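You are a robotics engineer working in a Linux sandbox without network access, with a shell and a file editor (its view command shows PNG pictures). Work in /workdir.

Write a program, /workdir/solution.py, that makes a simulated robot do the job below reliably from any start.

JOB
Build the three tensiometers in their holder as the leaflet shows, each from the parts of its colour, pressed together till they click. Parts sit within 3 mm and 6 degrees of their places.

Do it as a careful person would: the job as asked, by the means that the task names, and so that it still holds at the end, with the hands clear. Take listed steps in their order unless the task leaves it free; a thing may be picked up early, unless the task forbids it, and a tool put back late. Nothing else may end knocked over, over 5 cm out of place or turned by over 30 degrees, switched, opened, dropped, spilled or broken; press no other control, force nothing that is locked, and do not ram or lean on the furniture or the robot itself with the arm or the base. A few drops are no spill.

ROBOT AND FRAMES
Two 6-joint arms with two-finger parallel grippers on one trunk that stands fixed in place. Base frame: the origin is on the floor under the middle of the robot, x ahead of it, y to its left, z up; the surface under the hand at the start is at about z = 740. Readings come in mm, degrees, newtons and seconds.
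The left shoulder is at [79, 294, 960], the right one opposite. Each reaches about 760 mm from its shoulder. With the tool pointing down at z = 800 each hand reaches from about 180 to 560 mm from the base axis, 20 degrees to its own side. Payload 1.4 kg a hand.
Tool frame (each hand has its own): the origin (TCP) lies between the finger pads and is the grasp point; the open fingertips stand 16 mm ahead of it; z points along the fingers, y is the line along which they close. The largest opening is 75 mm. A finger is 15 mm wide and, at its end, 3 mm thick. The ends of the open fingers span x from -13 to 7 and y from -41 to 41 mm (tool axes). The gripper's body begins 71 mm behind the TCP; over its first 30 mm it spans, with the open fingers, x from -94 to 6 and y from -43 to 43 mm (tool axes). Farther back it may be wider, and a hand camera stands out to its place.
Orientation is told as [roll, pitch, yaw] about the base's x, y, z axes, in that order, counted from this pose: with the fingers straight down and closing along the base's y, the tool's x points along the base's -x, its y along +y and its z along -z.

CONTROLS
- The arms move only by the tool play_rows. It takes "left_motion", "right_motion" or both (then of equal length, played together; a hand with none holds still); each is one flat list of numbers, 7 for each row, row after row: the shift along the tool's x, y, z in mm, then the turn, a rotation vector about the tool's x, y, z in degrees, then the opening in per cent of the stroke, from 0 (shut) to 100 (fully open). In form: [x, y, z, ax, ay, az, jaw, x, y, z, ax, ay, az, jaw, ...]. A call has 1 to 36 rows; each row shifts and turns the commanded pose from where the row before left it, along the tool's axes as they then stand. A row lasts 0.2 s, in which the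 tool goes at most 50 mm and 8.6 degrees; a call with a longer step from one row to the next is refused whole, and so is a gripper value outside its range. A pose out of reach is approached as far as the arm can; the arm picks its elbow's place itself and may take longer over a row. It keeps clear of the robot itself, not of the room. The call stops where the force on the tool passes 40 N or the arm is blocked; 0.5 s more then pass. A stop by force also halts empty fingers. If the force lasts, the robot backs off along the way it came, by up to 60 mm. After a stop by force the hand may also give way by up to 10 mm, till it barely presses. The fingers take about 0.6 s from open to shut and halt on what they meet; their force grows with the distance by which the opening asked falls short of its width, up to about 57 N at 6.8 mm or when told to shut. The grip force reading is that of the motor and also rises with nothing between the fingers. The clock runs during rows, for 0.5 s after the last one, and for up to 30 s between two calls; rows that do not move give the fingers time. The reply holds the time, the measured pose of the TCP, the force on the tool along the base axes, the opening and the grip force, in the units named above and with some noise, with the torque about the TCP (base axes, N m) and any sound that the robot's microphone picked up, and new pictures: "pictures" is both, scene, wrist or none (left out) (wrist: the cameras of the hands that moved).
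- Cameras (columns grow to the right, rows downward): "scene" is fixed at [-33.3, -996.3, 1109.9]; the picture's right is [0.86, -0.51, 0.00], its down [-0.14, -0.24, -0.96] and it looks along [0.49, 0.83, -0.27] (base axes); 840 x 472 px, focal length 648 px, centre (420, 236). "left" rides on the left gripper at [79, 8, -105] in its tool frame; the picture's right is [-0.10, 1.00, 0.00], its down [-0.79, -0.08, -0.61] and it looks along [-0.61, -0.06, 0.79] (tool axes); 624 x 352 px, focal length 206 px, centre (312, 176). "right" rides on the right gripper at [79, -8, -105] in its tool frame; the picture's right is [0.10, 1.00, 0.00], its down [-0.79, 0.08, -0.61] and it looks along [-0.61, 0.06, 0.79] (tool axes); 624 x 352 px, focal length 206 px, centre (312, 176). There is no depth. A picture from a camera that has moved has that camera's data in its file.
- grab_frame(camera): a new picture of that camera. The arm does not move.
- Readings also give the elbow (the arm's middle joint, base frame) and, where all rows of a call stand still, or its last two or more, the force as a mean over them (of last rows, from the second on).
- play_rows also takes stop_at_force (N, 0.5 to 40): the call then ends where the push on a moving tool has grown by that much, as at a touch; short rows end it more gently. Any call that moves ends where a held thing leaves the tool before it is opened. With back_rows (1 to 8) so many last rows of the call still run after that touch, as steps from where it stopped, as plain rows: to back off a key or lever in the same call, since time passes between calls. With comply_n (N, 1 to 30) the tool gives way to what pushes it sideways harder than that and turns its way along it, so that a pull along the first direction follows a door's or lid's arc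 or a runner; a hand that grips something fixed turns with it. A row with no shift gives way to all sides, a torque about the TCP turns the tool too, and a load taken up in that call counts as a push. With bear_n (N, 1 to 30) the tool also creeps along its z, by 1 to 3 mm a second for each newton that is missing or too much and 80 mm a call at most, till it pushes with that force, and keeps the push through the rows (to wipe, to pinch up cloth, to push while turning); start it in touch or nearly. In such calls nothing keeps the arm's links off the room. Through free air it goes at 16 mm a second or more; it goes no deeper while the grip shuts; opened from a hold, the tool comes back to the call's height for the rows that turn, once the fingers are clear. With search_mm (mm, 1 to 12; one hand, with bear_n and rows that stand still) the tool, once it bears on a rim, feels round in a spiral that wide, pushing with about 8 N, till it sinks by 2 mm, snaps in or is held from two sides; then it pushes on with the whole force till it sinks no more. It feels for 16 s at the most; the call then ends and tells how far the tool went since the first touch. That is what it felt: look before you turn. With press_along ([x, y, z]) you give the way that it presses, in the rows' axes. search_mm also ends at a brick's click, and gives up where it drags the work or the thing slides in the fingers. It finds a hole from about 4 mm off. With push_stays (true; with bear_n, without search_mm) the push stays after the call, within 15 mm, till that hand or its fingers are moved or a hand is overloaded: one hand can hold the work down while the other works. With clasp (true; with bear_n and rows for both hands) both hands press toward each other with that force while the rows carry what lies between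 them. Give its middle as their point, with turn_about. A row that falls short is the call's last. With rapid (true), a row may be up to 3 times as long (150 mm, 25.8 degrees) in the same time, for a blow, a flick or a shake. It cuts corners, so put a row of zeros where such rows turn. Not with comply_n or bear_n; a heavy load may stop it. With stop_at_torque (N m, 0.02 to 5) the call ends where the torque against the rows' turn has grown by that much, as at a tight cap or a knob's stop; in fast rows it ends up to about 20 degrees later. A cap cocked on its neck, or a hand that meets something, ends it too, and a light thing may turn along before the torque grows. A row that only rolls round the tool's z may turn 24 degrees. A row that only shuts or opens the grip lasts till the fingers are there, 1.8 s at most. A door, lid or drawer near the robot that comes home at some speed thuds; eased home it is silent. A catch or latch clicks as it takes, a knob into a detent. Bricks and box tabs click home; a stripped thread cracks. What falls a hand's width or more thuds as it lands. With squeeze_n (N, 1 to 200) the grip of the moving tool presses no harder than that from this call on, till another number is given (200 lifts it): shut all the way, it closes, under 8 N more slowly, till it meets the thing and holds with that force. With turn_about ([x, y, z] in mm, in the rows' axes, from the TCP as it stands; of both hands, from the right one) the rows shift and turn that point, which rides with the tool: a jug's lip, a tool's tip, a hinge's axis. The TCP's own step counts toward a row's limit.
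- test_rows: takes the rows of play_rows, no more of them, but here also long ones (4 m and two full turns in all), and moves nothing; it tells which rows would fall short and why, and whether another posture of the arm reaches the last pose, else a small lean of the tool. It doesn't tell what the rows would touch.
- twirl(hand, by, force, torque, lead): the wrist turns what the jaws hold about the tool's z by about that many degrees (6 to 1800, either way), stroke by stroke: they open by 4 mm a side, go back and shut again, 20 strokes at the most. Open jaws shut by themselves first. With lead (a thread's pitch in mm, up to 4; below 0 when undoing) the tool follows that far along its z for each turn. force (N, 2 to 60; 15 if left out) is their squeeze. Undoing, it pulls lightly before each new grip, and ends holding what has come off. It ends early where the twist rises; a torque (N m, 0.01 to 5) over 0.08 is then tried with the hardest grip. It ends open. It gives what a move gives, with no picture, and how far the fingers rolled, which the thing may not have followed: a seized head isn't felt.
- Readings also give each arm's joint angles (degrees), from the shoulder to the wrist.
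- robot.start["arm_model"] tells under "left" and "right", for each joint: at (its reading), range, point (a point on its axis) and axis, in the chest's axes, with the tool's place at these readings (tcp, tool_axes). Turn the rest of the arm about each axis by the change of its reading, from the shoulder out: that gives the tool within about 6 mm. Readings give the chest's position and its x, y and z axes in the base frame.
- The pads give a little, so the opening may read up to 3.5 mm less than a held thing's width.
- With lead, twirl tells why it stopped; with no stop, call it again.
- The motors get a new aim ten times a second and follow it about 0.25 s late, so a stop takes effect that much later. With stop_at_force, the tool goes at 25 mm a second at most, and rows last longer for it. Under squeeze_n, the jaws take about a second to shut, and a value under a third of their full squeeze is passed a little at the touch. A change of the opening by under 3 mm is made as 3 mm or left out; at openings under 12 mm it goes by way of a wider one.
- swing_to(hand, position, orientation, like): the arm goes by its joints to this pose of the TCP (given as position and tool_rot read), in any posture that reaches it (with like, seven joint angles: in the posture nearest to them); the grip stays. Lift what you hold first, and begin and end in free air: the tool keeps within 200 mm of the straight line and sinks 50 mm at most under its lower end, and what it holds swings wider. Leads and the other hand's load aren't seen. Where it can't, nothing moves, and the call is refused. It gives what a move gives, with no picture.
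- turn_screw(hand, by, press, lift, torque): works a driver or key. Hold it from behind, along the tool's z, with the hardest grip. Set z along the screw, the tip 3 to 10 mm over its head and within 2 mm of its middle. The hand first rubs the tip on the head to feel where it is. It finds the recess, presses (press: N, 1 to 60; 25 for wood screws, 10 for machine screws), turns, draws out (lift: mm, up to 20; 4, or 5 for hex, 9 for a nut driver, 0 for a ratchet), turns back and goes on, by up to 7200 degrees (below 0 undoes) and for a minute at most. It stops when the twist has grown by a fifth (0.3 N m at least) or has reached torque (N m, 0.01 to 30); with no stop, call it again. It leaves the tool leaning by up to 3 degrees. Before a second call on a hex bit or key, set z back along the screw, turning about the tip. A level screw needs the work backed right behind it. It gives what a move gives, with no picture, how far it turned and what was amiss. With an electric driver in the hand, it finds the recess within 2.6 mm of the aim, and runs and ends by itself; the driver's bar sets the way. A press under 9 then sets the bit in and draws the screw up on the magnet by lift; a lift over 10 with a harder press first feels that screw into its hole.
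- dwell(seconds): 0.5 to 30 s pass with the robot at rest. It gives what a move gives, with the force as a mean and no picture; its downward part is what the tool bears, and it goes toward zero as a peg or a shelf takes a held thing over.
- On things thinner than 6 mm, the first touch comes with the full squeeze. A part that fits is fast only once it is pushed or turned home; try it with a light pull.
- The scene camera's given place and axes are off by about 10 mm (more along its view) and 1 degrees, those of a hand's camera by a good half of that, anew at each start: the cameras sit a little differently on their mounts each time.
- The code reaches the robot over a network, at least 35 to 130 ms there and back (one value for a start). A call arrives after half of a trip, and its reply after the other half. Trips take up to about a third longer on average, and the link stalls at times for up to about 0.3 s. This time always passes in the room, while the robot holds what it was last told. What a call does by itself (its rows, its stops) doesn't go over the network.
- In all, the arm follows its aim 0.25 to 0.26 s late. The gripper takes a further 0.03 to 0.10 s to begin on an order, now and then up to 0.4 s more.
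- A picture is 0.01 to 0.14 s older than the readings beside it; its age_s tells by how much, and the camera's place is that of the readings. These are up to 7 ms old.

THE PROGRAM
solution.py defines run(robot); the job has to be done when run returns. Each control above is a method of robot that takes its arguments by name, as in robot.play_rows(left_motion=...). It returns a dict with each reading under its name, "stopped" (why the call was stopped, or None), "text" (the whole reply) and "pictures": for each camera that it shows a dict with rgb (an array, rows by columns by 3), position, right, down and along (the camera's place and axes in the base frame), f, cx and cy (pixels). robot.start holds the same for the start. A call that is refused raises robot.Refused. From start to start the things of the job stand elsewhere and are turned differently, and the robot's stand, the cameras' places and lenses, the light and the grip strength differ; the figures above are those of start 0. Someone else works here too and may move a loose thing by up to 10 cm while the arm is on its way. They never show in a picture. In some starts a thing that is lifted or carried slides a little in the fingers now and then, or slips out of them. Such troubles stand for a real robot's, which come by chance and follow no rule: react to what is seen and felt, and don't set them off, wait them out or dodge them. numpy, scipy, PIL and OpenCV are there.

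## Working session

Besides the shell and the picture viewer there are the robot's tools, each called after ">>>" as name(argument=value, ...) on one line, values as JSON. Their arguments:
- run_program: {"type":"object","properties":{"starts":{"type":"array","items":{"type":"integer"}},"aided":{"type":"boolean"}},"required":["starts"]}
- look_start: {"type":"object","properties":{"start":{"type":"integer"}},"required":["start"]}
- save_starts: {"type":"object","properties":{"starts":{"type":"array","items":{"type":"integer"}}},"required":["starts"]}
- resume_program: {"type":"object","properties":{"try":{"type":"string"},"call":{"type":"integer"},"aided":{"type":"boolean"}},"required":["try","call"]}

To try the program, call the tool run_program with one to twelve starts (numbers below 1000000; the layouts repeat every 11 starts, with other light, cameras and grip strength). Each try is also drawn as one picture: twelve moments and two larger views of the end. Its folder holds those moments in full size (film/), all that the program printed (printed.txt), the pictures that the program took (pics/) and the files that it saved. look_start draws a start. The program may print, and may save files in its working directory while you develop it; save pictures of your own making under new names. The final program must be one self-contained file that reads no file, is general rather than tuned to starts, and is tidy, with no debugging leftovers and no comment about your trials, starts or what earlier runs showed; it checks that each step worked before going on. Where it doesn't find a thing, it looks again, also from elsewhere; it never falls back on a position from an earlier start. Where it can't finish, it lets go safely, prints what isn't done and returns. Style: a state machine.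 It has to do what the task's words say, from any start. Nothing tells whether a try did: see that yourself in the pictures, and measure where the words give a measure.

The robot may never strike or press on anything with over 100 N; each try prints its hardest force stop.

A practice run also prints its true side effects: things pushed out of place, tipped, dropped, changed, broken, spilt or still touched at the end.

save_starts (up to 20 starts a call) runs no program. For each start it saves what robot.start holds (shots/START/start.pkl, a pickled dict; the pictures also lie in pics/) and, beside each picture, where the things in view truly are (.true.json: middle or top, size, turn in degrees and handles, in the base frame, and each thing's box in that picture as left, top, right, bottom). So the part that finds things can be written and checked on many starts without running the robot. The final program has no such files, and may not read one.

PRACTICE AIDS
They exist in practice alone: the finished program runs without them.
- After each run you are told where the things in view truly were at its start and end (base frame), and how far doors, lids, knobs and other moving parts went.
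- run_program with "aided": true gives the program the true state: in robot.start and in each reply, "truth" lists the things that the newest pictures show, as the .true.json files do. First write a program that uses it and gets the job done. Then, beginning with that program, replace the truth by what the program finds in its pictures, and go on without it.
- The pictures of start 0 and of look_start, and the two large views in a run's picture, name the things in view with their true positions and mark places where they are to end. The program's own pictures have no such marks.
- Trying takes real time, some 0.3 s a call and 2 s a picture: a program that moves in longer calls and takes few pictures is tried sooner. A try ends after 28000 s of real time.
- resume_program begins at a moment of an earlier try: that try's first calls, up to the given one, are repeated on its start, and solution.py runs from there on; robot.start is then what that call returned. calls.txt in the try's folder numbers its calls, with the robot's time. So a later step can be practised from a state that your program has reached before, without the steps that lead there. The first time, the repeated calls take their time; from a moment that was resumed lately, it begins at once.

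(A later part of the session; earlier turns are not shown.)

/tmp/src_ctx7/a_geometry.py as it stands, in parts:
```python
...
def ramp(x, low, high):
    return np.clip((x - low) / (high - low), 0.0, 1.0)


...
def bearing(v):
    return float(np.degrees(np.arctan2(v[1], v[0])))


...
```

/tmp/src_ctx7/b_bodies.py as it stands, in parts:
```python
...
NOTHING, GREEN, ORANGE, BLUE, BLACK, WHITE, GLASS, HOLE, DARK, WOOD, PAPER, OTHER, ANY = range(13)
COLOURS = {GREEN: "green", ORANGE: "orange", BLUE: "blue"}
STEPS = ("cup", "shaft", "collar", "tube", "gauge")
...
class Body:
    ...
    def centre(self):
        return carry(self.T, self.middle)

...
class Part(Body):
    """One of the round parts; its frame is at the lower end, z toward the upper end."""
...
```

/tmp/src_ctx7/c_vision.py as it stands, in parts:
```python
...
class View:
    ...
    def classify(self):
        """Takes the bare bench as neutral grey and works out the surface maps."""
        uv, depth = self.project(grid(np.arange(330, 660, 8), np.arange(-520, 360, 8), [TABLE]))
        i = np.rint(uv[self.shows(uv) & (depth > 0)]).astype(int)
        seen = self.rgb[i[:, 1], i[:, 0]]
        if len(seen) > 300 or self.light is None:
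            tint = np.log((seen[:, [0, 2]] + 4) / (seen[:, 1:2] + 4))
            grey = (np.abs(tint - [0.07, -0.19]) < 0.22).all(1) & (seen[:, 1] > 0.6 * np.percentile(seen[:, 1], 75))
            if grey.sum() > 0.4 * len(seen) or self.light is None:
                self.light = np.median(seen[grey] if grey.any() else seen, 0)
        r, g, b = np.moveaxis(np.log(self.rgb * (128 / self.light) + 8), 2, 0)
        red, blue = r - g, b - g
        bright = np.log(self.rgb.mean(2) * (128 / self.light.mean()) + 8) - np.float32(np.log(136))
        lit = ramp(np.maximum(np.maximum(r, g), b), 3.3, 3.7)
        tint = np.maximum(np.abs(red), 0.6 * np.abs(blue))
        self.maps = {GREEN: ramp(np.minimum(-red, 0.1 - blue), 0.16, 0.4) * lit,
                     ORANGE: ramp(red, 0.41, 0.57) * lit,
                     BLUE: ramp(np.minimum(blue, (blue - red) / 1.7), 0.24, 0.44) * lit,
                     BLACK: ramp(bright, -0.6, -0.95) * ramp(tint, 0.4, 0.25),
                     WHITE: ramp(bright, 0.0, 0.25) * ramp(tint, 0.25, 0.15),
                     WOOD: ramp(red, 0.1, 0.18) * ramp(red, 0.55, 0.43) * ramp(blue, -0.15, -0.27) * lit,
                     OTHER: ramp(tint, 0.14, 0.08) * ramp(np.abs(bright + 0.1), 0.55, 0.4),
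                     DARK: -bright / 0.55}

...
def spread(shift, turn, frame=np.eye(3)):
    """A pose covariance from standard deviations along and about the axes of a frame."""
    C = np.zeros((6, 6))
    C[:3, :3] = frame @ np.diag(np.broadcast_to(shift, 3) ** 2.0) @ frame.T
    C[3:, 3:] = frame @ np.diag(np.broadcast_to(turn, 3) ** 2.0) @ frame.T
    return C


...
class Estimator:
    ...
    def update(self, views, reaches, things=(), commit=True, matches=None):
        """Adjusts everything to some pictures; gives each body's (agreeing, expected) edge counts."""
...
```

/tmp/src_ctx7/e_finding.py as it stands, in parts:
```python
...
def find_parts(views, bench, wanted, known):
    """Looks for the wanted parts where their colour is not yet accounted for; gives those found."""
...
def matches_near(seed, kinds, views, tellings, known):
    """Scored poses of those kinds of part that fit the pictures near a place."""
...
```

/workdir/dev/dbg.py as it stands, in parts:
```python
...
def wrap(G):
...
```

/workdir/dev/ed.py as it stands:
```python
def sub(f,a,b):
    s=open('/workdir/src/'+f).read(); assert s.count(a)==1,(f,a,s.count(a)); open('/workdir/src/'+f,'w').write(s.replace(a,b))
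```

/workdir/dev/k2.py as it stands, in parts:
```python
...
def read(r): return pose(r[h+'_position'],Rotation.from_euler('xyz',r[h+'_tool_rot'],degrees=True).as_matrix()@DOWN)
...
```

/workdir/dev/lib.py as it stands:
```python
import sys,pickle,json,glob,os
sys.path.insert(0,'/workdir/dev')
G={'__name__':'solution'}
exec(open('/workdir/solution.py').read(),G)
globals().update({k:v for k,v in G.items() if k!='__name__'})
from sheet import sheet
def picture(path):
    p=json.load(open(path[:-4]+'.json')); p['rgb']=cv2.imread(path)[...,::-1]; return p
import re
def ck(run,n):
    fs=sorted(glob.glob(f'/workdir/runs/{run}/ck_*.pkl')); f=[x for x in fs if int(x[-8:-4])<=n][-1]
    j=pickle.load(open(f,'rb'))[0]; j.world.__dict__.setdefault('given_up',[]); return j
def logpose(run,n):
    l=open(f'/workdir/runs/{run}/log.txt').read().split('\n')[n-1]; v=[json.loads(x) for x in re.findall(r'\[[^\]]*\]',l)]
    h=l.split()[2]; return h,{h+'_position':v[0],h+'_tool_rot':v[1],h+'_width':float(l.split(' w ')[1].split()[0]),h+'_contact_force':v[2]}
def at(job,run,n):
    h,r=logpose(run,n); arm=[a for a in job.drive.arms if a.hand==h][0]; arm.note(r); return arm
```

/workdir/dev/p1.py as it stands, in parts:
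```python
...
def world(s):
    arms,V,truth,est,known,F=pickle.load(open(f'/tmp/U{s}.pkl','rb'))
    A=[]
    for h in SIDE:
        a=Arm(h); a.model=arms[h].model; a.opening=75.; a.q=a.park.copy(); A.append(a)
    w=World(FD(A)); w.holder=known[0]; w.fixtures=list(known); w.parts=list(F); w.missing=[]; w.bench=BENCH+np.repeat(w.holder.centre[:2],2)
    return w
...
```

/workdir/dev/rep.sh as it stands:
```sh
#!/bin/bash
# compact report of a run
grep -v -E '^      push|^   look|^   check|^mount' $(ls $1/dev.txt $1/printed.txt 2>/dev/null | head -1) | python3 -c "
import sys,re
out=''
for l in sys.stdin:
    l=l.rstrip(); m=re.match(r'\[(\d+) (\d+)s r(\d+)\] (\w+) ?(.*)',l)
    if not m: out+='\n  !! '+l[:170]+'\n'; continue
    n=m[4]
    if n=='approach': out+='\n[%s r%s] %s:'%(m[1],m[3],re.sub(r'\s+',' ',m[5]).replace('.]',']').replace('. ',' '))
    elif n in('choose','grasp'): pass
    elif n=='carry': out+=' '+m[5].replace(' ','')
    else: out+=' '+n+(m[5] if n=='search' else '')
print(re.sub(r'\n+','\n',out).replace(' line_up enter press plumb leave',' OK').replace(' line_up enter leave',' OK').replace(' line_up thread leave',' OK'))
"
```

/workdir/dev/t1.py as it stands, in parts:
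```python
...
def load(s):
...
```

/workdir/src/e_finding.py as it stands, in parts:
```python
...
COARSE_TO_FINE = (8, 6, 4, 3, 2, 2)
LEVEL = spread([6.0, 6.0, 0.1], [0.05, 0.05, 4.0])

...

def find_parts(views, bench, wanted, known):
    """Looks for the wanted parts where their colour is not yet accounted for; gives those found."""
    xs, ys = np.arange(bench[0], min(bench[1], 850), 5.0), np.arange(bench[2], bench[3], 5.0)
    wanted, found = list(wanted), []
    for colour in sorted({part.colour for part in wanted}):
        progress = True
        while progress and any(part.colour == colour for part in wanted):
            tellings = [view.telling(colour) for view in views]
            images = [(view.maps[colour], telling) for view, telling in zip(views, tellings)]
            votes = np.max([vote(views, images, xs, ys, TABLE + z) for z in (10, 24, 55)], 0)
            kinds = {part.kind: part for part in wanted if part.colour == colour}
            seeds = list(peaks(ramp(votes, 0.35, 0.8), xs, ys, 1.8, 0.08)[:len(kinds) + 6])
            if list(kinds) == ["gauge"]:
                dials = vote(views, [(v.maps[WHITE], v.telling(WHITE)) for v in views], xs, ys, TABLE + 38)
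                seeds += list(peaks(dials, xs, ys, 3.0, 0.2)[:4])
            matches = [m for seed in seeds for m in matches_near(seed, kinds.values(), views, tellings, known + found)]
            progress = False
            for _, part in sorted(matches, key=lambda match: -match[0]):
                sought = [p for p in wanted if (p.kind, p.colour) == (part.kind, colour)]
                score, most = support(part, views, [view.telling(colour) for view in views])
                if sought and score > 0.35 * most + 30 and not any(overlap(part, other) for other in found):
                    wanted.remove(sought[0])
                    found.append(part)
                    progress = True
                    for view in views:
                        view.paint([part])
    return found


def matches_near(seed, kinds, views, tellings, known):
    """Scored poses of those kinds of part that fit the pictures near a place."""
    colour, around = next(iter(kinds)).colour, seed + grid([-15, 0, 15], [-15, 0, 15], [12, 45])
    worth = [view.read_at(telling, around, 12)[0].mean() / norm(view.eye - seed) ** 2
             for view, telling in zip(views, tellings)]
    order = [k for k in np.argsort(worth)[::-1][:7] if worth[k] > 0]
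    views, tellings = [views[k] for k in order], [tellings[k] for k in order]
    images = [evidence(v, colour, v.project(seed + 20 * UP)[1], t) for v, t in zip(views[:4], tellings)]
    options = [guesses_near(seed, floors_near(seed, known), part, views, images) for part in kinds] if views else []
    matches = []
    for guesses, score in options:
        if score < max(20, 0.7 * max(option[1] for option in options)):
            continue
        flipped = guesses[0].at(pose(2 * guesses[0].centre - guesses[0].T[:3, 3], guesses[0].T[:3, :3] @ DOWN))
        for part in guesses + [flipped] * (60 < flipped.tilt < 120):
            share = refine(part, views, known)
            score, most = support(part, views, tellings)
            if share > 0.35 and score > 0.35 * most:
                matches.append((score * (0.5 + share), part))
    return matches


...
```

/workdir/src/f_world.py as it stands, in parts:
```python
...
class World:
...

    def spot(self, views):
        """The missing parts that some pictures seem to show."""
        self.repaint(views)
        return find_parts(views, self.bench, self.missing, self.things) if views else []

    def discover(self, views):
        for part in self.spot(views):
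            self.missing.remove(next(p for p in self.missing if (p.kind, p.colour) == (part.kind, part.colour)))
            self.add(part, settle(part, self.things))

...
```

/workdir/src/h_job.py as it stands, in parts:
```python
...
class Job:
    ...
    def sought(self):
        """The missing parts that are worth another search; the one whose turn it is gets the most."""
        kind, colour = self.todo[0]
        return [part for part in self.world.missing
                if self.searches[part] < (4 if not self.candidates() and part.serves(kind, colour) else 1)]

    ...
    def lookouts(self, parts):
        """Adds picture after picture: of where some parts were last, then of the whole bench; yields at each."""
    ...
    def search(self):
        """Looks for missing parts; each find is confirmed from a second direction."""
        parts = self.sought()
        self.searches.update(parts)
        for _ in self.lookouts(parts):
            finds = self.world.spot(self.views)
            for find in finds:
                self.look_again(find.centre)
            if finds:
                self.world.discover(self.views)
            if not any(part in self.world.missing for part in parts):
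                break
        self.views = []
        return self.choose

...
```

View /workdir/v/s.png

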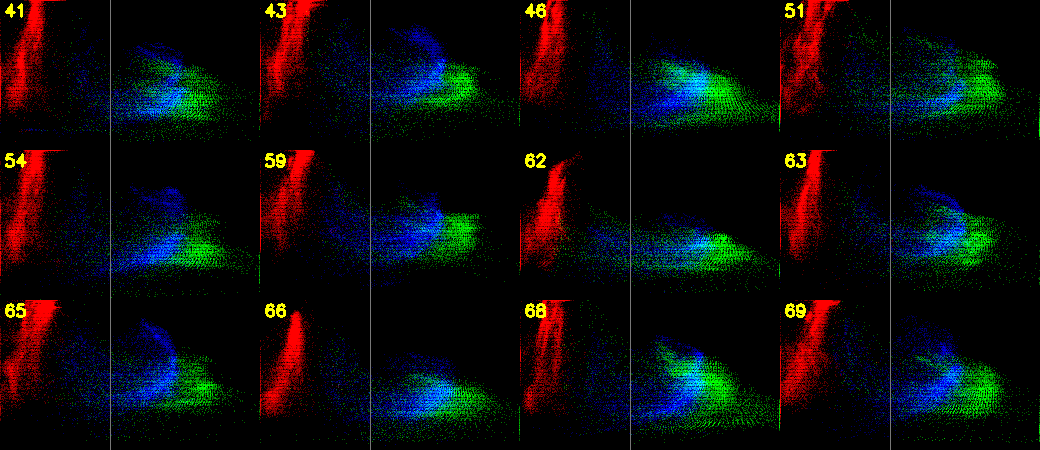

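```bash
cd /workdir; cp -r src /tmp/src_ctx8; python - <<'EOF'
exec(open('/workdir/dev/ed.py').read())
sub('c_vision.py','''        self.maps = {GREEN: ramp(np.minimum(-red, 0.1 - blue), 0.16, 0.4) * lit,
                     ORANGE: ramp(red, 0.41, 0.57) * lit,''','''        unclipped_red = red * (1 + 0.55 * ramp(self.rgb[..., 0], 190, 250))
        self.maps = {GREEN: ramp(np.minimum(-red, 0.1 - blue), 0.16, 0.4) * lit,
                     ORANGE: ramp(unclipped_red, 0.41, 0.57) * lit,''')
sub('c_vision.py','''ramp(red, 0.1, 0.18) * ramp(red, 0.55, 0.43) *''','''ramp(red, 0.1, 0.18) * ramp(unclipped_red, 0.55, 0.43) *''')
sub('e_finding.py','''LEVEL = spread(''','''CLEAR_MATCH, FAINT_MATCH = 0.35, 0.2
LEVEL = spread(''')
sub('e_finding.py','def find_parts(views, bench, wanted, known):','def find_parts(views, bench, wanted, known, least):')
sub('e_finding.py','''            matches = [m for seed in seeds for m in matches_near(seed, kinds.values(), views, tellings, known + found)]''','''            matches = [m for seed in seeds for m in matches_near(seed, kinds.values(), views, tellings, known + found, least)]''')
sub('e_finding.py','score > 0.35 * most + 30 and','score > least * most + 30 and')
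sub('e_finding.py','def matches_near(seed, kinds, views, tellings, known):','def matches_near(seed, kinds, views, tellings, known, least):')
sub('e_finding.py','if share > 0.35 and score > 0.35 * most:','if share > least and score > least * most:')
sub('f_world.py','''    def spot(self, views):''','''    def spot(self, views, least):''')
sub('f_world.py','self.missing, self.things) if views','self.missing, self.things, least) if views')
sub('f_world.py','''    def discover(self, views):
        for part in self.spot(views):''','''    def discover(self, views, least=CLEAR_MATCH):
        for part in self.spot(views, least):''')
sub('h_job.py','''        """Looks for missing parts; each find is confirmed from a second direction."""
        parts = self.sought()
        self.searches.update(parts)
        for _ in self.lookouts(parts):
            finds = self.world.spot(self.views)''','''        """Looks for missing parts, in the end also for faint ones; each find is confirmed from a second direction."""
        parts = self.sought()
        self.searches.update(parts)
        least = FAINT_MATCH if max(self.searches[part] for part in parts) > 2 else CLEAR_MATCH
        for _ in self.lookouts(parts):
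            finds = self.world.spot(self.views, least)''')
sub('h_job.py','self.world.discover(self.views)','self.world.discover(self.views, least)')
EOF
python build.py dev; cd dev; cat > f65c.py <<'EOF'
from lib import *
import dbg; dbg.wrap(G)
job,views=pickle.load(open('/tmp/v65.pkl','rb')); w=job.world
for least in (.35,.2):
  for vs in (views[:16],views[16:27],views[18:19],views[21:23]):
    print(least,len(vs),[(str(p),p.centre.round(),round(p.tilt),round(bearing(p.axis))) for p in w.spot(vs,least)])
# false positives: everything is on the bench already, ask for all kinds
w.missing=[Part(k,BLACK if k=='collar' else c) for k in STEPS for c in COLOURS]
for least in (.35,.2):
  for vs in (views[:16],views[16:19],views[16:27],views[27:]):
    print(least,len(vs),[(str(p),p.centre.round()) for p in w.spot(vs,least)])
EOF
python f65c.py
```

```text
2472 lines
0.35 16 []
0.35 11 []
0.35 1 []
0.35 2 []
0.2 16 []
0.2 11 [('orange tube', array([ 659., -366.,  753.]), 90, 89)]
0.2 1 []
0.2 2 [('orange tube', array([ 660., -366.,  753.]), 91, 87)]
0.35 16 []
0.35 3 []
0.35 11 []
0.35 10 []
0.2 16 []
0.2 3 []
0.2 11 [('orange tube', array([ 659., -366.,  753.]))]
0.2 10 []
```

```bash
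cd /workdir; cat /tmp/stop; ls /tmp/exp.py; df -h /workdir | tail -1; du -sh runs
```

```text
9999
/dev/vda        252G   14G   68G  17% /
4.7G	runs
ls: cannot access '/tmp/exp.py': No such file or directory
```

>>> run_program(starts=[72,73,74,75,76,77,78,79,80,81,82])

```text
start 72: the program ran to its end; ended at 1087 s after 566 calls; force stops 0; side effects: none; picture: runs/042_start72/film.png
truly, at the start (base frame, mm): ceramic cup middle [393.0, 241.0, 778.0], turned 160.0 degrees; drip collar middle [436.0, -363.0, 746.0], turned 142.0 degrees; ceramic cup middle [429.0, -120.0, 752.0], turned 109.0 degrees; drip collar middle [374.0, 51.0, 746.0], turned -5.0 degrees; ceramic cup middle [361.0, 161.0, 778.0], turned -146.0 degrees; drip collar middle [361.0, -143.0, 746.0], turned 152.0 degrees; shaft middle [422.0, -72.0, 751.0], turned -47.0 degrees; sight tube middle [450.0, -559.0, 765.0], turned 2.0 degrees; vacuum gauge middle [470.0, -265.0, 757.0], turned 134.0 degrees; shaft middle [623.0, 62.0, 807.0], turned -106.0 degrees; sight tube middle [493.0, -707.0, 753.0], turned 34.0 degrees; vacuum gauge middle [654.0, -329.0, 757.0], turned 130.0 degrees; shaft middle [646.0, 141.0, 827.0], turned -106.0 degrees; sight tube middle [423.0, -499.0, 759.0], turned -169.0 degrees; vacuum gauge middle [649.0, -184.0, 757.0], turned -114.0 degrees; cup rack middle [580.0, 74.0, 757.0], turned -106.0 degrees
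truly, at the end (base frame, mm): ceramic cup middle [565.0, -115.0, 790.0], turned 109.0 degrees; drip collar middle [564.0, -114.0, 842.0], turned 172.0 degrees; ceramic cup middle [565.0, -210.0, 790.0], turned 100.0 degrees; drip collar middle [565.0, -305.0, 842.0], turned -55.0 degrees; ceramic cup middle [565.0, -305.0, 790.0], turned 153.0 degrees; drip collar middle [565.0, -211.0, 842.0], turned 132.0 degrees; shaft middle [565.0, -115.0, 853.0], turned 126.0 degrees; sight tube middle [565.0, -115.0, 906.0], turned -150.0 degrees; vacuum gauge middle [565.0, -115.0, 942.0], turned 153.0 degrees; shaft middle [565.0, -210.0, 873.0], turned -135.0 degrees; sight tube middle [565.0, -210.0, 946.0], turned -176.0 degrees; vacuum gauge middle [565.0, -210.0, 982.0], turned 131.0 degrees; shaft middle [565.0, -305.0, 893.0], turned -136.0 degrees; sight tube middle [565.0, -305.0, 986.0], turned -149.0 degrees; vacuum gauge middle [565.0, -305.0, 1022.0], turned -124.0 degrees; peg board middle [503.0, -535.0, 750.0], turned -90.0 degrees
END real 1294 calls 566

start 73: the program ran to its end; ended at 1405 s after 712 calls; force stops 0; side effects: none; picture: runs/042_start73/film.png
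truly, at the start (base frame, mm): ceramic cup middle [480.0, 313.0, 790.0], turned 64.0 degrees; drip collar middle [330.0, -49.0, 746.0], turned 106.0 degrees; ceramic cup middle [287.0, 114.0, 778.0], turned -51.0 degrees; drip collar middle [425.0, -59.0, 746.0], turned 167.0 degrees; ceramic cup middle [493.0, 457.0, 752.0], turned 174.0 degrees; drip collar middle [591.0, 17.0, 746.0], turned -69.0 degrees; shaft middle [598.0, 91.0, 751.0], turned -95.0 degrees; sight tube middle [563.0, -247.0, 753.0], turned -107.0 degrees; vacuum gauge middle [311.0, -423.0, 757.0], turned -126.0 degrees; shaft middle [519.0, 276.0, 807.0], turned -101.0 degrees; sight tube middle [351.0, -117.0, 753.0], turned 117.0 degrees; vacuum gauge middle [450.0, -240.0, 760.0], turned 176.0 degrees; shaft middle [534.0, 357.0, 827.0], turned -101.0 degrees; sight tube middle [516.0, -385.0, 765.0], turned -52.0 degrees; vacuum gauge middle [339.0, -321.0, 757.0], turned -95.0 degrees; peg board middle [460.0, -375.0, 750.0], turned -90.0 degrees
truly, at the end (base frame, mm): ceramic cup middle [515.0, 35.0, 790.0], turned 33.0 degrees; drip collar middle [515.0, -60.0, 842.0], turned 96.0 degrees; ceramic cup middle [515.0, -60.0, 790.0], turned -80.0 degrees; drip collar middle [514.0, -154.0, 842.0], turned 166.0 degrees; ceramic cup middle [514.0, -155.0, 790.0], turned 58.0 degrees; drip collar middle [515.0, 35.0, 842.0], turned -78.0 degrees; shaft middle [515.0, 35.0, 853.0], turned 60.0 degrees; sight tube middle [515.0, 35.0, 906.0], turned -138.0 degrees; vacuum gauge middle [515.0, 36.0, 942.0], turned -25.0 degrees; shaft middle [515.0, -60.0, 873.0], turned -140.0 degrees; sight tube middle [515.0, -60.0, 946.0], turned -63.0 degrees; vacuum gauge middle [515.0, -60.0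, 982.0], turned 79.0 degrees; shaft middle [515.0, -155.0, 893.0], turned -152.0 degrees; sight tube middle [515.0, -154.0, 986.0], turned 128.0 degrees; vacuum gauge middle [515.0, -154.0, 1022.0], turned -45.0 degrees; cup rack middle [475.0, 285.0, 757.0], turned -101.0 degrees
END real 1585 calls 712

start 74: the program ran to its end; ended at 1251 s after 652 calls; force stops 0; side effects: none; picture: runs/042_start74/film.png
truly, at the start (base frame, mm): ceramic cup middle [386.0, 68.0, 778.0], turned 76.0 degrees; drip collar middle [342.0, 133.0, 746.0], turned 35.0 degrees; ceramic cup middle [588.0, 37.0, 778.0], turned 5.0 degrees; drip collar middle [598.0, -57.0, 746.0], turned 48.0 degrees; ceramic cup middle [462.0, 334.0, 778.0], turned 172.0 degrees; drip collar middle [640.0, -379.0, 746.0], turned 79.0 degrees; shaft middle [525.0, 389.0, 751.0], turned 34.0 degrees; sight tube middle [263.0, -445.0, 753.0], turned -165.0 degrees; vacuum gauge middle [592.0, -295.0, 757.0], turned -83.0 degrees; shaft middle [633.0, 278.0, 807.0], turned -62.0 degrees; sight tube middle [339.0, -506.0, 753.0], turned 168.0 degrees; vacuum gauge middle [450.0, -418.0, 769.0], turned -168.0 degrees; shaft middle [595.0, 351.0, 827.0], turned -62.0 degrees; sight tube middle [344.0, -556.0, 753.0], turned -96.0 degrees; vacuum gauge middle [394.0, -106.0, 757.0], turned -87.0 degrees; peg board middle [460.0, -425.0, 750.0], turned -90.0 degrees
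truly, at the end (base frame, mm): ceramic cup middle [515.0, -15.0, 790.0], turned 54.0 degrees; drip collar middle [514.0, -15.0, 842.0], turned 3.0 degrees; ceramic cup middle [515.0, -110.0, 790.0], turned -4.0 degrees; drip collar middle [514.0, -205.0, 842.0], turned 56.0 degrees; ceramic cup middle [515.0, -205.0, 790.0], turned 101.0 degrees; drip collar middle [515.0, -110.0, 842.0], turned 109.0 degrees; shaft middle [515.0, -15.0, 853.0], turned 144.0 degrees; sight tube middle [515.0, -15.0, 906.0], turned -17.0 degrees; vacuum gauge middle [515.0, -15.0, 942.0], turned -66.0 degrees; shaft middle [515.0, -109.0, 873.0], turned -101.0 degrees; sight tube middle [515.0, -109.0, 946.0], turned -59.0 degrees; vacuum gauge middle [515.0, -109.0, 982.0], turned -128.0 degrees; shaft middle [515.0, -205.0, 893.0], turned -123.0 degrees; sight tube middle [515.0, -205.0, 986.0], turned -170.0 degrees; vacuum gauge middle [515.0, -205.0, 1022.0], turned -108.0 degrees; peg board middle [460.0, -425.0, 750.0], turned -90.0 degrees
END real 1443 calls 652

start 75: the program ran to its end; ended at 1007 s after 541 calls; force stops 0; side effects: none; picture: runs/042_start75/film.png
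truly, at the start (base frame, mm): ceramic cup middle [580.0, 71.0, 778.0], turned -75.0 degrees; drip collar middle [302.0, -256.0, 746.0], turned -1.0 degrees; ceramic cup middle [278.0, 44.0, 778.0], turned 129.0 degrees; drip collar middle [293.0, -353.0, 746.0], turned -115.0 degrees; ceramic cup middle [570.0, 212.0, 778.0], turned -163.0 degrees; drip collar middle [315.0, -40.0, 746.0], turned -49.0 degrees; shaft middle [282.0, -173.0, 751.0], turned 122.0 degrees; sight tube middle [427.0, -239.0, 753.0], turned -2.0 degrees; vacuum gauge middle [348.0, -562.0, 757.0], turned 103.0 degrees; shaft middle [453.0, 143.0, 807.0], turned -106.0 degrees; sight tube middle [381.0, -211.0, 753.0], turned -110.0 degrees; vacuum gauge middle [519.0, -629.0, 757.0], turned -170.0 degrees; shaft middle [476.0, 221.0, 827.0], turned -106.0 degrees; sight tube middle [340.0, -424.0, 753.0], turned -28.0 degrees; vacuum gauge middle [433.0, -309.0, 757.0], turned 65.0 degrees; cup rack middle [410.0, 155.0, 757.0], turned -106.0 degrees
truly, at the end (base frame, mm): ceramic cup middle [515.0, -65.0, 790.0], turned -106.0 degrees; drip collar middle [514.0, -160.0, 842.0], turned -40.0 degrees; ceramic cup middle [514.0, -160.0, 790.0], turned 89.0 degrees; drip collar middle [515.0, -255.0, 842.0], turned -55.0 degrees; ceramic cup middle [515.0, -255.0, 790.0], turned 145.0 degrees; drip collar middle [514.0, -66.0, 842.0], turned -73.0 degrees; shaft middle [515.0, -65.0, 853.0], turned 147.0 degrees; sight tube middle [515.0, -65.0, 906.0], turned 150.0 degrees; vacuum gauge middle [515.0, -65.0, 942.0], turned 164.0 degrees; shaft middle [514.0, -160.0, 873.0], turned -136.0 degrees; sight tube middle [514.0, -160.0, 946.0], turned -158.0 degrees; vacuum gauge middle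 [514.0, -160.0, 982.0], turned -119.0 degrees; shaft middle [515.0, -255.0, 893.0], turned -146.0 degrees; sight tube middle [515.0, -255.0, 986.0], turned 74.0 degrees; vacuum gauge middle [515.0, -255.0, 1022.0], turned 104.0 degrees; cup rack middle [410.0, 155.0, 757.0], turned -106.0 degrees
END real 1254 calls 541

start 76: the program ran to its end; ended at 1349 s after 729 calls; force stops 0; side effects: none; picture: runs/042_start76/film.png
truly, at the start (base frame, mm): ceramic cup middle [671.0, 76.0, 778.0], turned 80.0 degrees; drip collar middle [410.0, -185.0, 746.0], turned -134.0 degrees; ceramic cup middle [549.0, -218.0, 752.0], turned 6.0 degrees; drip collar middle [531.0, -160.0, 746.0], turned -90.0 degrees; ceramic cup middle [555.0, 318.0, 778.0], turned 45.0 degrees; drip collar middle [459.0, 12.0, 746.0], turned 11.0 degrees; shaft middle [418.0, 338.0, 751.0], turned -178.0 degrees; sight tube middle [683.0, -485.0, 753.0], turned 145.0 degrees; vacuum gauge middle [389.0, -215.0, 757.0], turned 160.0 degrees; shaft middle [525.0, 195.0, 807.0], turned -102.0 degrees; sight tube middle [680.0, -357.0, 753.0], turned 90.0 degrees; vacuum gauge middle [457.0, -487.0, 757.0], turned 64.0 degrees; shaft middle [542.0, 275.0, 827.0], turned -102.0 degrees; sight tube middle [465.0, -259.0, 753.0], turned 134.0 degrees; vacuum gauge middle [411.0, -366.0, 757.0], turned -4.0 degrees; cup rack middle [481.0, 204.0, 757.0], turned -102.0 degrees
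truly, at the end (base frame, mm): ceramic cup middle [615.0, -15.0, 790.0], turned 70.0 degrees; drip collar middle [615.0, -205.0, 842.0], turned -175.0 degrees; ceramic cup middle [615.0, -110.0, 790.0], turned 111.0 degrees; drip collar middle [615.0, -110.0, 842.0], turned -111.0 degrees; ceramic cup middle [615.0, -205.0, 790.0], turned 61.0 degrees; drip collar middle [615.0, -15.0, 842.0], turned -2.0 degrees; shaft middle [615.0, -15.0, 853.0], turned 150.0 degrees; sight tube middle [615.0, -15.0, 906.0], turned 115.0 degrees; vacuum gauge middle [615.0, -15.0, 942.0], turned -118.0 degrees; shaft middle [615.0, -110.0, 873.0], turned -132.0 degrees; sight tube middle [615.0, -110.0, 946.0], turned -106.0 degrees; vacuum gauge middle [615.0, -110.0, 982.0], turned 84.0 degrees; shaft middle [615.0, -205.0, 893.0], turned -152.0 degrees; sight tube middle [615.0, -205.0, 986.0], turned -180.0 degrees; vacuum gauge middle [615.0, -205.0, 1022.0], turned 17.0 degrees; cup rack middle [481.0, 203.0, 757.0], turned -102.0 degrees
END real 1519 calls 729

start 77: the program ran to its end; ended at 1064 s after 535 calls; force stops 0; side effects: none; picture: runs/042_start77/film.png
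truly, at the start (base frame, mm): ceramic cup middle [363.0, 219.0, 778.0], turned -122.0 degrees; drip collar middle [601.0, 85.0, 746.0], turned -53.0 degrees; ceramic cup middle [307.0, -184.0, 778.0], turned 151.0 degrees; drip collar middle [587.0, -34.0, 746.0], turned 60.0 degrees; ceramic cup middle [432.0, 0.0, 778.0], turned -153.0 degrees; drip collar middle [599.0, -125.0, 746.0], turned -23.0 degrees; shaft middle [395.0, 75.0, 751.0], turned 113.0 degrees; sight tube middle [509.0, -597.0, 753.0], turned -67.0 degrees; vacuum gauge middle [613.0, -453.0, 769.0], turned 40.0 degrees; shaft middle [505.0, 205.0, 807.0], turned -90.0 degrees; sight tube middle [423.0, -154.0, 753.0], turned 43.0 degrees; vacuum gauge middle [341.0, -510.0, 757.0], turned 70.0 degrees; shaft middle [505.0, 287.0, 827.0], turned -90.0 degrees; sight tube middle [334.0, -304.0, 753.0], turned -86.0 degrees; vacuum gauge middle [413.0, -230.0, 757.0], turned -9.0 degrees; cup rack middle [460.0, 205.0, 757.0], turned -90.0 degrees
truly, at the end (base frame, mm): ceramic cup middle [515.0, -15.0, 790.0], turned -141.0 degrees; drip collar middle [514.0, -205.0, 842.0], turned -51.0 degrees; ceramic cup middle [515.0, -110.0, 790.0], turned 130.0 degrees; drip collar middle [514.0, -109.0, 842.0], turned 80.0 degrees; ceramic cup middle [514.0, -205.0, 790.0], turned 175.0 degrees; drip collar middle [515.0, -15.0, 842.0], turned -2.0 degrees; shaft middle [515.0, -15.0, 853.0], turned -38.0 degrees; sight tube middle [515.0, -15.0, 906.0], turned 139.0 degrees; vacuum gauge middle [516.0, -15.0, 942.0], turned 70.0 degrees; shaft middle [515.0, -110.0, 873.0], turned -120.0 degrees; sight tube middle [515.0, -110.0, 946.0], turned -179.0 degrees; vacuum gauge middle [515.0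, -110.0, 982.0], turned 121.0 degrees; shaft middle [514.0, -205.0, 893.0], turned -130.0 degrees; sight tube middle [514.0, -205.0, 986.0], turned 161.0 degrees; vacuum gauge middle [514.0, -205.0, 1022.0], turned -9.0 degrees; cup rack middle [460.0, 205.0, 757.0], turned -90.0 degrees
END real 1297 calls 535

start 78: the program ran to its end; ended at 1148 s after 614 calls; force stops 0; side effects: none; picture: runs/042_start78/film.png
truly, at the start (base frame, mm): ceramic cup middle [487.0, 44.0, 778.0], turned 62.0 degrees; drip collar middle [301.0, 23.0, 746.0], turned 11.0 degrees; ceramic cup middle [550.0, 353.0, 778.0], turned -140.0 degrees; drip collar middle [578.0, -290.0, 746.0], turned -93.0 degrees; ceramic cup middle [335.0, 32.0, 778.0], turned 125.0 degrees; drip collar middle [393.0, -143.0, 746.0], turned -31.0 degrees; shaft middle [444.0, -136.0, 751.0], turned -173.0 degrees; sight tube middle [575.0, -485.0, 753.0], turned 102.0 degrees; vacuum gauge middle [357.0, -571.0, 757.0], turned -76.0 degrees; shaft middle [535.0, 193.0, 807.0], turned -97.0 degrees; sight tube middle [410.0, -246.0, 753.0], turned 31.0 degrees; vacuum gauge middle [569.0, -197.0, 757.0], turned 155.0 degrees; shaft middle [545.0, 274.0, 827.0], turned -97.0 degrees; sight tube middle [358.0, -364.0, 753.0], turned -112.0 degrees; vacuum gauge middle [283.0, -340.0, 757.0], turned -113.0 degrees; cup rack middle [491.0, 199.0, 757.0], turned -97.0 degrees
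truly, at the end (base frame, mm): ceramic cup middle [514.0, -15.0, 790.0], turned 85.0 degrees; drip collar middle [514.0, -110.0, 842.0], turned -27.0 degrees; ceramic cup middle [514.0, -110.0, 790.0], turned 172.0 degrees; drip collar middle [514.0, -15.0, 842.0], turned -61.0 degrees; ceramic cup middle [515.0, -205.0, 790.0], turned 84.0 degrees; drip collar middle [514.0, -205.0, 842.0], turned -53.0 degrees; shaft middle [514.0, -15.0, 853.0], turned -95.0 degrees; sight tube middle [514.0, -15.0, 906.0], turned -151.0 degrees; vacuum gauge middle [514.0, -15.0, 942.0], turned 5.0 degrees; shaft middle [514.0, -110.0, 873.0], turned -125.0 degrees; sight tube middle [514.0, -110.0, 946.0], turned -146.0 degrees; vacuum gauge middle [514.0, -110.0, 982.0], turned 164.0 degrees; shaft middle [515.0, -205.0, 893.0], turned -139.0 degrees; sight tube middle [515.0, -205.0, 986.0], turned -170.0 degrees; vacuum gauge middle [515.0, -205.0, 1022.0], turned -153.0 degrees; peg board middle [460.0, -425.0, 750.0], turned -90.0 degrees
END real 1368 calls 614

start 79: the program ran to its end; ended at 1181 s after 642 calls; force stops 0; side effects: none; picture: runs/042_start79/film.png
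truly, at the start (base frame, mm): ceramic cup middle [345.0, -113.0, 752.0], turned -173.0 degrees; drip collar middle [362.0, -171.0, 746.0], turned -73.0 degrees; ceramic cup middle [375.0, -308.0, 752.0], turned -50.0 degrees; drip collar middle [371.0, 48.0, 746.0], turned 51.0 degrees; ceramic cup middle [375.0, -71.0, 778.0], turned 78.0 degrees; drip collar middle [390.0, -398.0, 746.0], turned 135.0 degrees; shaft middle [490.0, -197.0, 751.0], turned -131.0 degrees; sight tube middle [683.0, -318.0, 753.0], turned 175.0 degrees; vacuum gauge middle [440.0, -284.0, 757.0], turned -142.0 degrees; shaft middle [591.0, 81.0, 807.0], turned -115.0 degrees; sight tube middle [636.0, -245.0, 753.0], turned 30.0 degrees; vacuum gauge middle [496.0, -586.0, 769.0], turned -31.0 degrees; shaft middle [625.0, 156.0, 827.0], turned -115.0 degrees; sight tube middle [427.0, -401.0, 753.0], turned -172.0 degrees; vacuum gauge middle [512.0, -362.0, 760.0], turned -33.0 degrees; cup rack middle [550.0, 100.0, 757.0], turned -115.0 degrees
truly, at the end (base frame, mm): ceramic cup middle [565.0, -115.0, 790.0], turned 27.0 degrees; drip collar middle [565.0, -209.0, 842.0], turned -81.0 degrees; ceramic cup middle [565.0, -210.0, 790.0], turned 93.0 degrees; drip collar middle [565.0, -114.0, 842.0], turned 20.0 degrees; ceramic cup middle [564.0, -305.0, 790.0], turned 39.0 degrees; drip collar middle [565.0, -305.0, 842.0], turned 143.0 degrees; shaft middle [565.0, -115.0, 853.0], turned 153.0 degrees; sight tube middle [565.0, -115.0, 906.0], turned -174.0 degrees; vacuum gauge middle [565.0, -115.0, 942.0], turned 148.0 degrees; shaft middle [565.0, -209.0, 873.0], turned -133.0 degrees; sight tube middle [565.0, -209.0, 946.0], turned 156.0 degrees; vacuum gauge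 middle [566.0, -209.0, 982.0], turned 20.0 degrees; shaft middle [564.0, -305.0, 893.0], turned -164.0 degrees; sight tube middle [564.0, -305.0, 986.0], turned 172.0 degrees; vacuum gauge middle [564.0, -305.0, 1022.0], turned 103.0 degrees; peg board middle [518.0, -566.0, 750.0], turned -96.0 degrees
setback: the right hand is held up 3 mm short
END real 1432 calls 642

start 80: the program ran to its end; ended at 1294 s after 648 calls; force stops 0; side effects: none; picture: runs/042_start80/film.png
truly, at the start (base frame, mm): ceramic cup middle [345.0, 353.0, 778.0], turned 119.0 degrees; drip collar middle [324.0, 111.0, 746.0], turned -93.0 degrees; ceramic cup middle [484.0, 236.0, 790.0], turned 36.0 degrees; drip collar middle [364.0, -73.0, 746.0], turned -48.0 degrees; ceramic cup middle [473.0, -153.0, 790.0], turned -166.0 degrees; drip collar middle [410.0, -274.0, 746.0], turned 68.0 degrees; shaft middle [423.0, -23.0, 751.0], turned 155.0 degrees; sight tube middle [314.0, -366.0, 753.0], turned -142.0 degrees; vacuum gauge middle [352.0, -170.0, 757.0], turned 142.0 degrees; shaft middle [536.0, 251.0, 807.0], turned -87.0 degrees; sight tube middle [302.0, -442.0, 753.0], turned -150.0 degrees; vacuum gauge middle [572.0, -344.0, 757.0], turned -161.0 degrees; shaft middle [531.0, 333.0, 827.0], turned -87.0 degrees; sight tube middle [593.0, -193.0, 753.0], turned 101.0 degrees; vacuum gauge middle [437.0, -406.0, 769.0], turned 143.0 degrees; peg board middle [482.0, -445.0, 750.0], turned -86.0 degrees
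truly, at the end (base frame, mm): ceramic cup middle [515.0, -15.0, 790.0], turned 80.0 degrees; drip collar middle [514.0, -15.0, 842.0], turned -123.0 degrees; ceramic cup middle [515.0, -110.0, 790.0], turned 9.0 degrees; drip collar middle [515.0, -111.0, 842.0], turned -68.0 degrees; ceramic cup middle [515.0, -205.0, 790.0], turned -178.0 degrees; drip collar middle [515.0, -205.0, 842.0], turned 113.0 degrees; shaft middle [515.0, -15.0, 853.0], turned 149.0 degrees; sight tube middle [515.0, -14.0, 906.0], turned -138.0 degrees; vacuum gauge middle [515.0, -14.0, 942.0], turned 152.0 degrees; shaft middle [515.0, -110.0, 873.0], turned -125.0 degrees; sight tube middle [515.0, -110.0, 946.0], turned -159.0 degrees; vacuum gauge middle [515.0, -110.0, 982.0], turned -130.0 degrees; shaft middle [515.0, -205.0, 893.0], turned -135.0 degrees; sight tube middle [515.0, -205.0, 986.0], turned -142.0 degrees; vacuum gauge middle [515.0, -205.0, 1022.0], turned -159.0 degrees; cup rack middle [491.0, 249.0, 757.0], turned -87.0 degrees
setback: stopped in row 5 (right hand): the held thing left the tool; the commanded pose is now the measured o
   HEARD thud
setback: stopped in row 7 (right hand): the held thing left the tool; the commanded pose is now the measured o
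setback: stopped in row 6 (right hand): the held thing left the tool; the commanded pose is now the measured o
END real 1465 calls 648

start 81: the program ran to its end; ended at 1221 s after 640 calls; force stops 0; side effects: none; picture: runs/042_start81/film.png
truly, at the start (base frame, mm): ceramic cup middle [308.0, 229.0, 778.0], turned 3.0 degrees; drip collar middle [403.0, -103.0, 746.0], turned -21.0 degrees; ceramic cup middle [498.0, 54.0, 790.0], turned 87.0 degrees; drip collar middle [614.0, -101.0, 746.0], turned 172.0 degrees; ceramic cup middle [467.0, 349.0, 778.0], turned -99.0 degrees; drip collar middle [416.0, -37.0, 746.0], turned -7.0 degrees; shaft middle [367.0, 151.0, 751.0], turned 153.0 degrees; sight tube middle [564.0, -308.0, 753.0], turned 13.0 degrees; vacuum gauge middle [284.0, -221.0, 757.0], turned 45.0 degrees; shaft middle [499.0, 170.0, 807.0], turned -81.0 degrees; sight tube middle [564.0, -473.0, 753.0], turned -60.0 degrees; vacuum gauge middle [373.0, -430.0, 769.0], turned -179.0 degrees; shaft middle [486.0, 251.0, 827.0], turned -81.0 degrees; sight tube middle [491.0, -459.0, 753.0], turned 85.0 degrees; vacuum gauge middle [365.0, -260.0, 757.0], turned 6.0 degrees; cup rack middle [454.0, 163.0, 757.0], turned -81.0 degrees
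truly, at the end (base frame, mm): ceramic cup middle [515.0, -15.0, 790.0], turned -22.0 degrees; drip collar middle [515.0, -15.0, 842.0], turned -34.0 degrees; ceramic cup middle [515.0, -110.0, 790.0], turned 59.0 degrees; drip collar middle [516.0, -110.0, 842.0], turned -177.0 degrees; ceramic cup middle [515.0, -205.0, 790.0], turned -160.0 degrees; drip collar middle [514.0, -205.0, 842.0], turned -31.0 degrees; shaft middle [515.0, -15.0, 853.0], turned 134.0 degrees; sight tube middle [514.0, -15.0, 906.0], turned 160.0 degrees; vacuum gauge middle [514.0, -15.0, 942.0], turned 86.0 degrees; shaft middle [515.0, -110.0, 873.0], turned -111.0 degrees; sight tube middle [515.0, -110.0, 946.0], turned 140.0 degrees; vacuum gauge middle [515.0, -110.0, 982.0], turned -128.0 degrees; shaft middle [515.0, -205.0, 893.0], turned -114.0 degrees; sight tube middle [515.0, -205.0, 986.0], turned -143.0 degrees; vacuum gauge middle [515.0, -205.0, 1022.0], turned 15.0 degrees; peg board middle [390.0, -450.0, 750.0], turned -107.0 degrees
END real 1464 calls 640

start 82: the program ran to its end; ended at 1113 s after 592 calls; force stops 0; side effects: none; picture: runs/042_start82/film.png
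truly, at the start (base frame, mm): ceramic cup middle [565.0, 130.0, 778.0], turned -130.0 degrees; drip collar middle [312.0, -115.0, 746.0], turned 20.0 degrees; ceramic cup middle [473.0, 79.0, 778.0], turned 175.0 degrees; drip collar middle [389.0, -56.0, 746.0], turned -132.0 degrees; ceramic cup middle [351.0, 306.0, 778.0], turned -35.0 degrees; drip collar middle [407.0, 47.0, 746.0], turned 109.0 degrees; shaft middle [460.0, 372.0, 751.0], turned 48.0 degrees; sight tube middle [356.0, -563.0, 753.0], turned 46.0 degrees; vacuum gauge middle [343.0, -494.0, 757.0], turned 100.0 degrees; shaft middle [505.0, 205.0, 807.0], turned -90.0 degrees; sight tube middle [357.0, -79.0, 753.0], turned 4.0 degrees; vacuum gauge middle [413.0, -401.0, 769.0], turned 53.0 degrees; shaft middle [505.0, 287.0, 827.0], turned -90.0 degrees; sight tube middle [340.0, -325.0, 753.0], turned -152.0 degrees; vacuum gauge middle [573.0, -332.0, 757.0], turned -133.0 degrees; cup rack middle [460.0, 205.0, 757.0], turned -90.0 degrees
truly, at the end (base frame, mm): ceramic cup middle [515.0, -15.0, 790.0], turned -147.0 degrees; drip collar middle [515.0, -14.0, 842.0], turned 14.0 degrees; ceramic cup middle [515.0, -110.0, 790.0], turned 167.0 degrees; drip collar middle [515.0, -205.0, 842.0], turned -144.0 degrees; ceramic cup middle [515.0, -205.0, 790.0], turned -126.0 degrees; drip collar middle [515.0, -109.0, 842.0], turned 79.0 degrees; shaft middle [515.0, -14.0, 853.0], turned 164.0 degrees; sight tube middle [514.0, -13.0, 906.0], turned -148.0 degrees; vacuum gauge middle [514.0, -12.0, 942.0], turned -177.0 degrees; shaft middle [515.0, -109.0, 873.0], turned -119.0 degrees; sight tube middle [514.0, -109.0, 946.0], turned 23.0 degrees; vacuum gauge middle [514.0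, -108.0, 982.0], turned 105.0 degrees; shaft middle [515.0, -205.0, 893.0], turned -132.0 degrees; sight tube middle [515.0, -205.0, 986.0], turned 70.0 degrees; vacuum gauge middle [515.0, -205.0, 1022.0], turned -113.0 degrees; cup rack middle [460.0, 205.0, 757.0], turned -90.0 degrees
END real 1345 calls 592
```

```bash
cd /workdir; dev/rep.sh runs/042_start82 | cut -c1-200; dev/rep.sh runs/042_start80 | cut -c1-220
```

```text
 survey
[32 r350] green cup at [563 132 778] t0 left lean 45 h49 cost 0.3 open 38 -> STACK: w22.9 OK verify
[60 r397] orange cup at [471 80 778] t0 left lean 52 h50 cost 0.3 open 38 -> STACK: w22.9 OK verify search['green tube']
[91 r447] blue cup at [348 307 778] t0 left lean 60 h50 cost 0.9 open 38 -> STACK: w22.9 OK verify
[122 r503] green shaft at [456 373 752] t94 left lean 82 h44 cost 5.5 open 34 -> STACK: w18.6 OK verify
[153 r561] green shaft at [514 -13 853] t1 left lean 30 h41 cost 1.8 open 34 -> STACK: press plumb leave verify
[177 r598] orange shaft at [502 207 807] t0 left lean 45 h81 cost 2.2 open 34 -> STACK: w18.6 OK verify
[214 r661] blue shaft at [502 289 827] t0 left lean 60 h50 cost 3.3 open 34 -> STACK: w18.9 OK verify
[249 r728] blue shaft at [ 514 -203 893] t1 right lean 15 h96 cost 1.2 open 34 -> STACK: press plumb leave verify
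[279 r773] drip collar at [ 310 -114 746] t0 right lean 30 h12 cost 0.6 open 56 -> STACK: w39.4 OK verify
[299 r812] drip collar at [405 48 746] t0 right lean 30 h12 cost 0.6 open 56 -> STACK: w40.0 OK verify
[326 r854] drip collar at [387 -54 746] t0 right lean 38 h13 cost 1.0 open 56 -> STACK: w39.1 OK verify
[349 r896] green tube at [ 355 -562 753] t89 right lean 82 h8 cost 3.5 open 40 -> STACK: w25.1 OK verify
[386 r966] orange tube at [355 -77 753] t90 left lean 97 h8 cost 3.2 open 40 -> STACK: w24.8 OK verify
[420 r1037] blue tube at [ 339 -324 753] t90 right lean -45 h39 cost 2.2 open 40 -> [ 324 -239 769] t0: w25.1 set_down
[438 r1071] blue tube at [ 324 -238 768] t0 right lean 30 h36 cost 1.5 open 40 -> STACK: w24.8 OK verify
[471 r1126] green gauge at [ 342 -493 758] t6 right lean 38 h22 cost 1.5 open 62 -> STACK: w46.8 line_up enter OK verify
[525 r1223] orange gauge at [ 412 -400 769] t4 right lean 38 h22 cost 1.6 open 62 -> STACK: w46.8 OK verify
[555 r1283] blue gauge at [ 572 -330 758] t1 right lean 38 h22 cost 1.4 open 62 -> STACK: w47.1 OK verify finish
  !! END real 1345 calls 592

 survey
[32 r340] green cup at [342 352 778] t0 left lean 38 h49 cost 0.4 open 38 -> STACK: w23.2 OK verify
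[59 r387] orange cup at [481 236 790] t0 left lean 45 h49 cost 0.3 open 38 -> STACK: w23.2 OK verify
[84 r427] blue cup at [ 473 -153 790] t0 right lean 45 h49 cost 0.3 open 38 -> STACK: w22.8 OK verify
[114 r474] green shaft at [422 -23 752] t93 right lean 90 h44 cost 5.2 open 34 -> STACK: w18.6 OK verify
[145 r526] orange shaft at [534 251 807] t0 left lean 45 h57 cost 2.0 open 34 -> STACK: w19.0 OK verify
[178 r581] blue shaft at [529 333 827] t0 left lean 68 h74 cost 2.9 open 34 -> STACK: w18.6 OK verify
[214 r645] blue shaft at [ 516 -205 893] t0 right lean 15 h96 cost 1.1 open 34 -> STACK: press plumb leave verify
[238 r688] drip collar at [322 111 746] t0 right lean 30 h12 cost 0.7 open 56 -> STACK: w40.3 OK verify
[263 r730] drip collar at [363 -74 746] t0 right lean 38 h13 cost 0.9 open 56 -> STACK: w40.3 OK verify
[285 r770] drip collar at [ 410 -275 746] t0 right lean 30 h12 cost 0.9 open 56 -> STACK: w40.3 OK verify
[306 r811] green tube at [ 314 -367 753] t89 right lean 60 h39 cost 5.3 open 33 -> STACK:
  !! setback: stopped in row 5 (right hand): the held thing left the tool; the commanded pose is now the measured one
 recover search['green tube']
[321 r834] green tube at [ 313 -369 753] t90 right lean 75 h8 cost 5.8 open 40 -> STACK: w24.7 OK verify
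[359 r906] green tube at [515 -15 907] t0 right lean 30 h36 cost 2.3 open 40 -> STACK: press plumb leave verify
[382 r947] orange tube at [ 303 -443 753] t89 right lean 52 h41 cost 3.9 open 40 -> STACK: w25.1 OK verify
[415 r1013] blue tube at [ 593 -192 753] t89 right lean -98 h8 cost 4.1 open 33 -> [386 -75 754] t90: search['blue tube']
[420 r1033] blue tube at [ 593 -244 753] t90 right lean end h28 cost 3.2 open 70 -> [ 341 -540 754] t90: w55.5 set_down
[437 r1070] blue tube at [ 341 -540 753] t90 right lean 82 h8 cost 3.0 open 40 -> STACK: w24.7 OK verify
[469 r1129] green gauge at [ 352 -171 758] t0 right lean 38 h22 cost 1.3 open 62 -> STACK: w46.4 OK verify
[499 r1183] orange gauge at [ 572 -343 758] t1 right lean 38 h22 cost 1.5 open 62 -> STACK: w46.7 OK verify
[534 r1245] blue gauge at [ 438 -406 770] t0 right lean 38 h22 cost 1.3 open 62 -> STACK: w46.7
  !!    HEARD thud
  !! setback: stopped in row 7 (right hand): the held thing left the tool; the commanded pose is now the measured one
 recover search['blue gauge']
[552 r1287] blue gauge at [ 490 -464 768] t180 right lean 142 h18 cost 3.1 open 62 -> [ 341 -540 765] t90:
  !! setback: stopped in row 6 (right hand): the held thing left the tool; the commanded pose is now the measured one
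 recover search['blue gauge']
[566 r1316] blue gauge at [ 503 -467 768] t180 right lean -128 h18 cost 3.2 open 62 -> [341 60 765] t90: w46.0 set_down
[586 r1357] blue gauge at [341 58 764] t91 left lean 97 h26 cost 2.6 open 62 -> STACK: w46.7 OK verify
[630 r1435] blue gauge at [ 515 -205 1022] t2 right lean 38 h22 cost 2.9 open 62 -> STACK: press plumb leave verify finish
  !! END real 1465 calls 648
```

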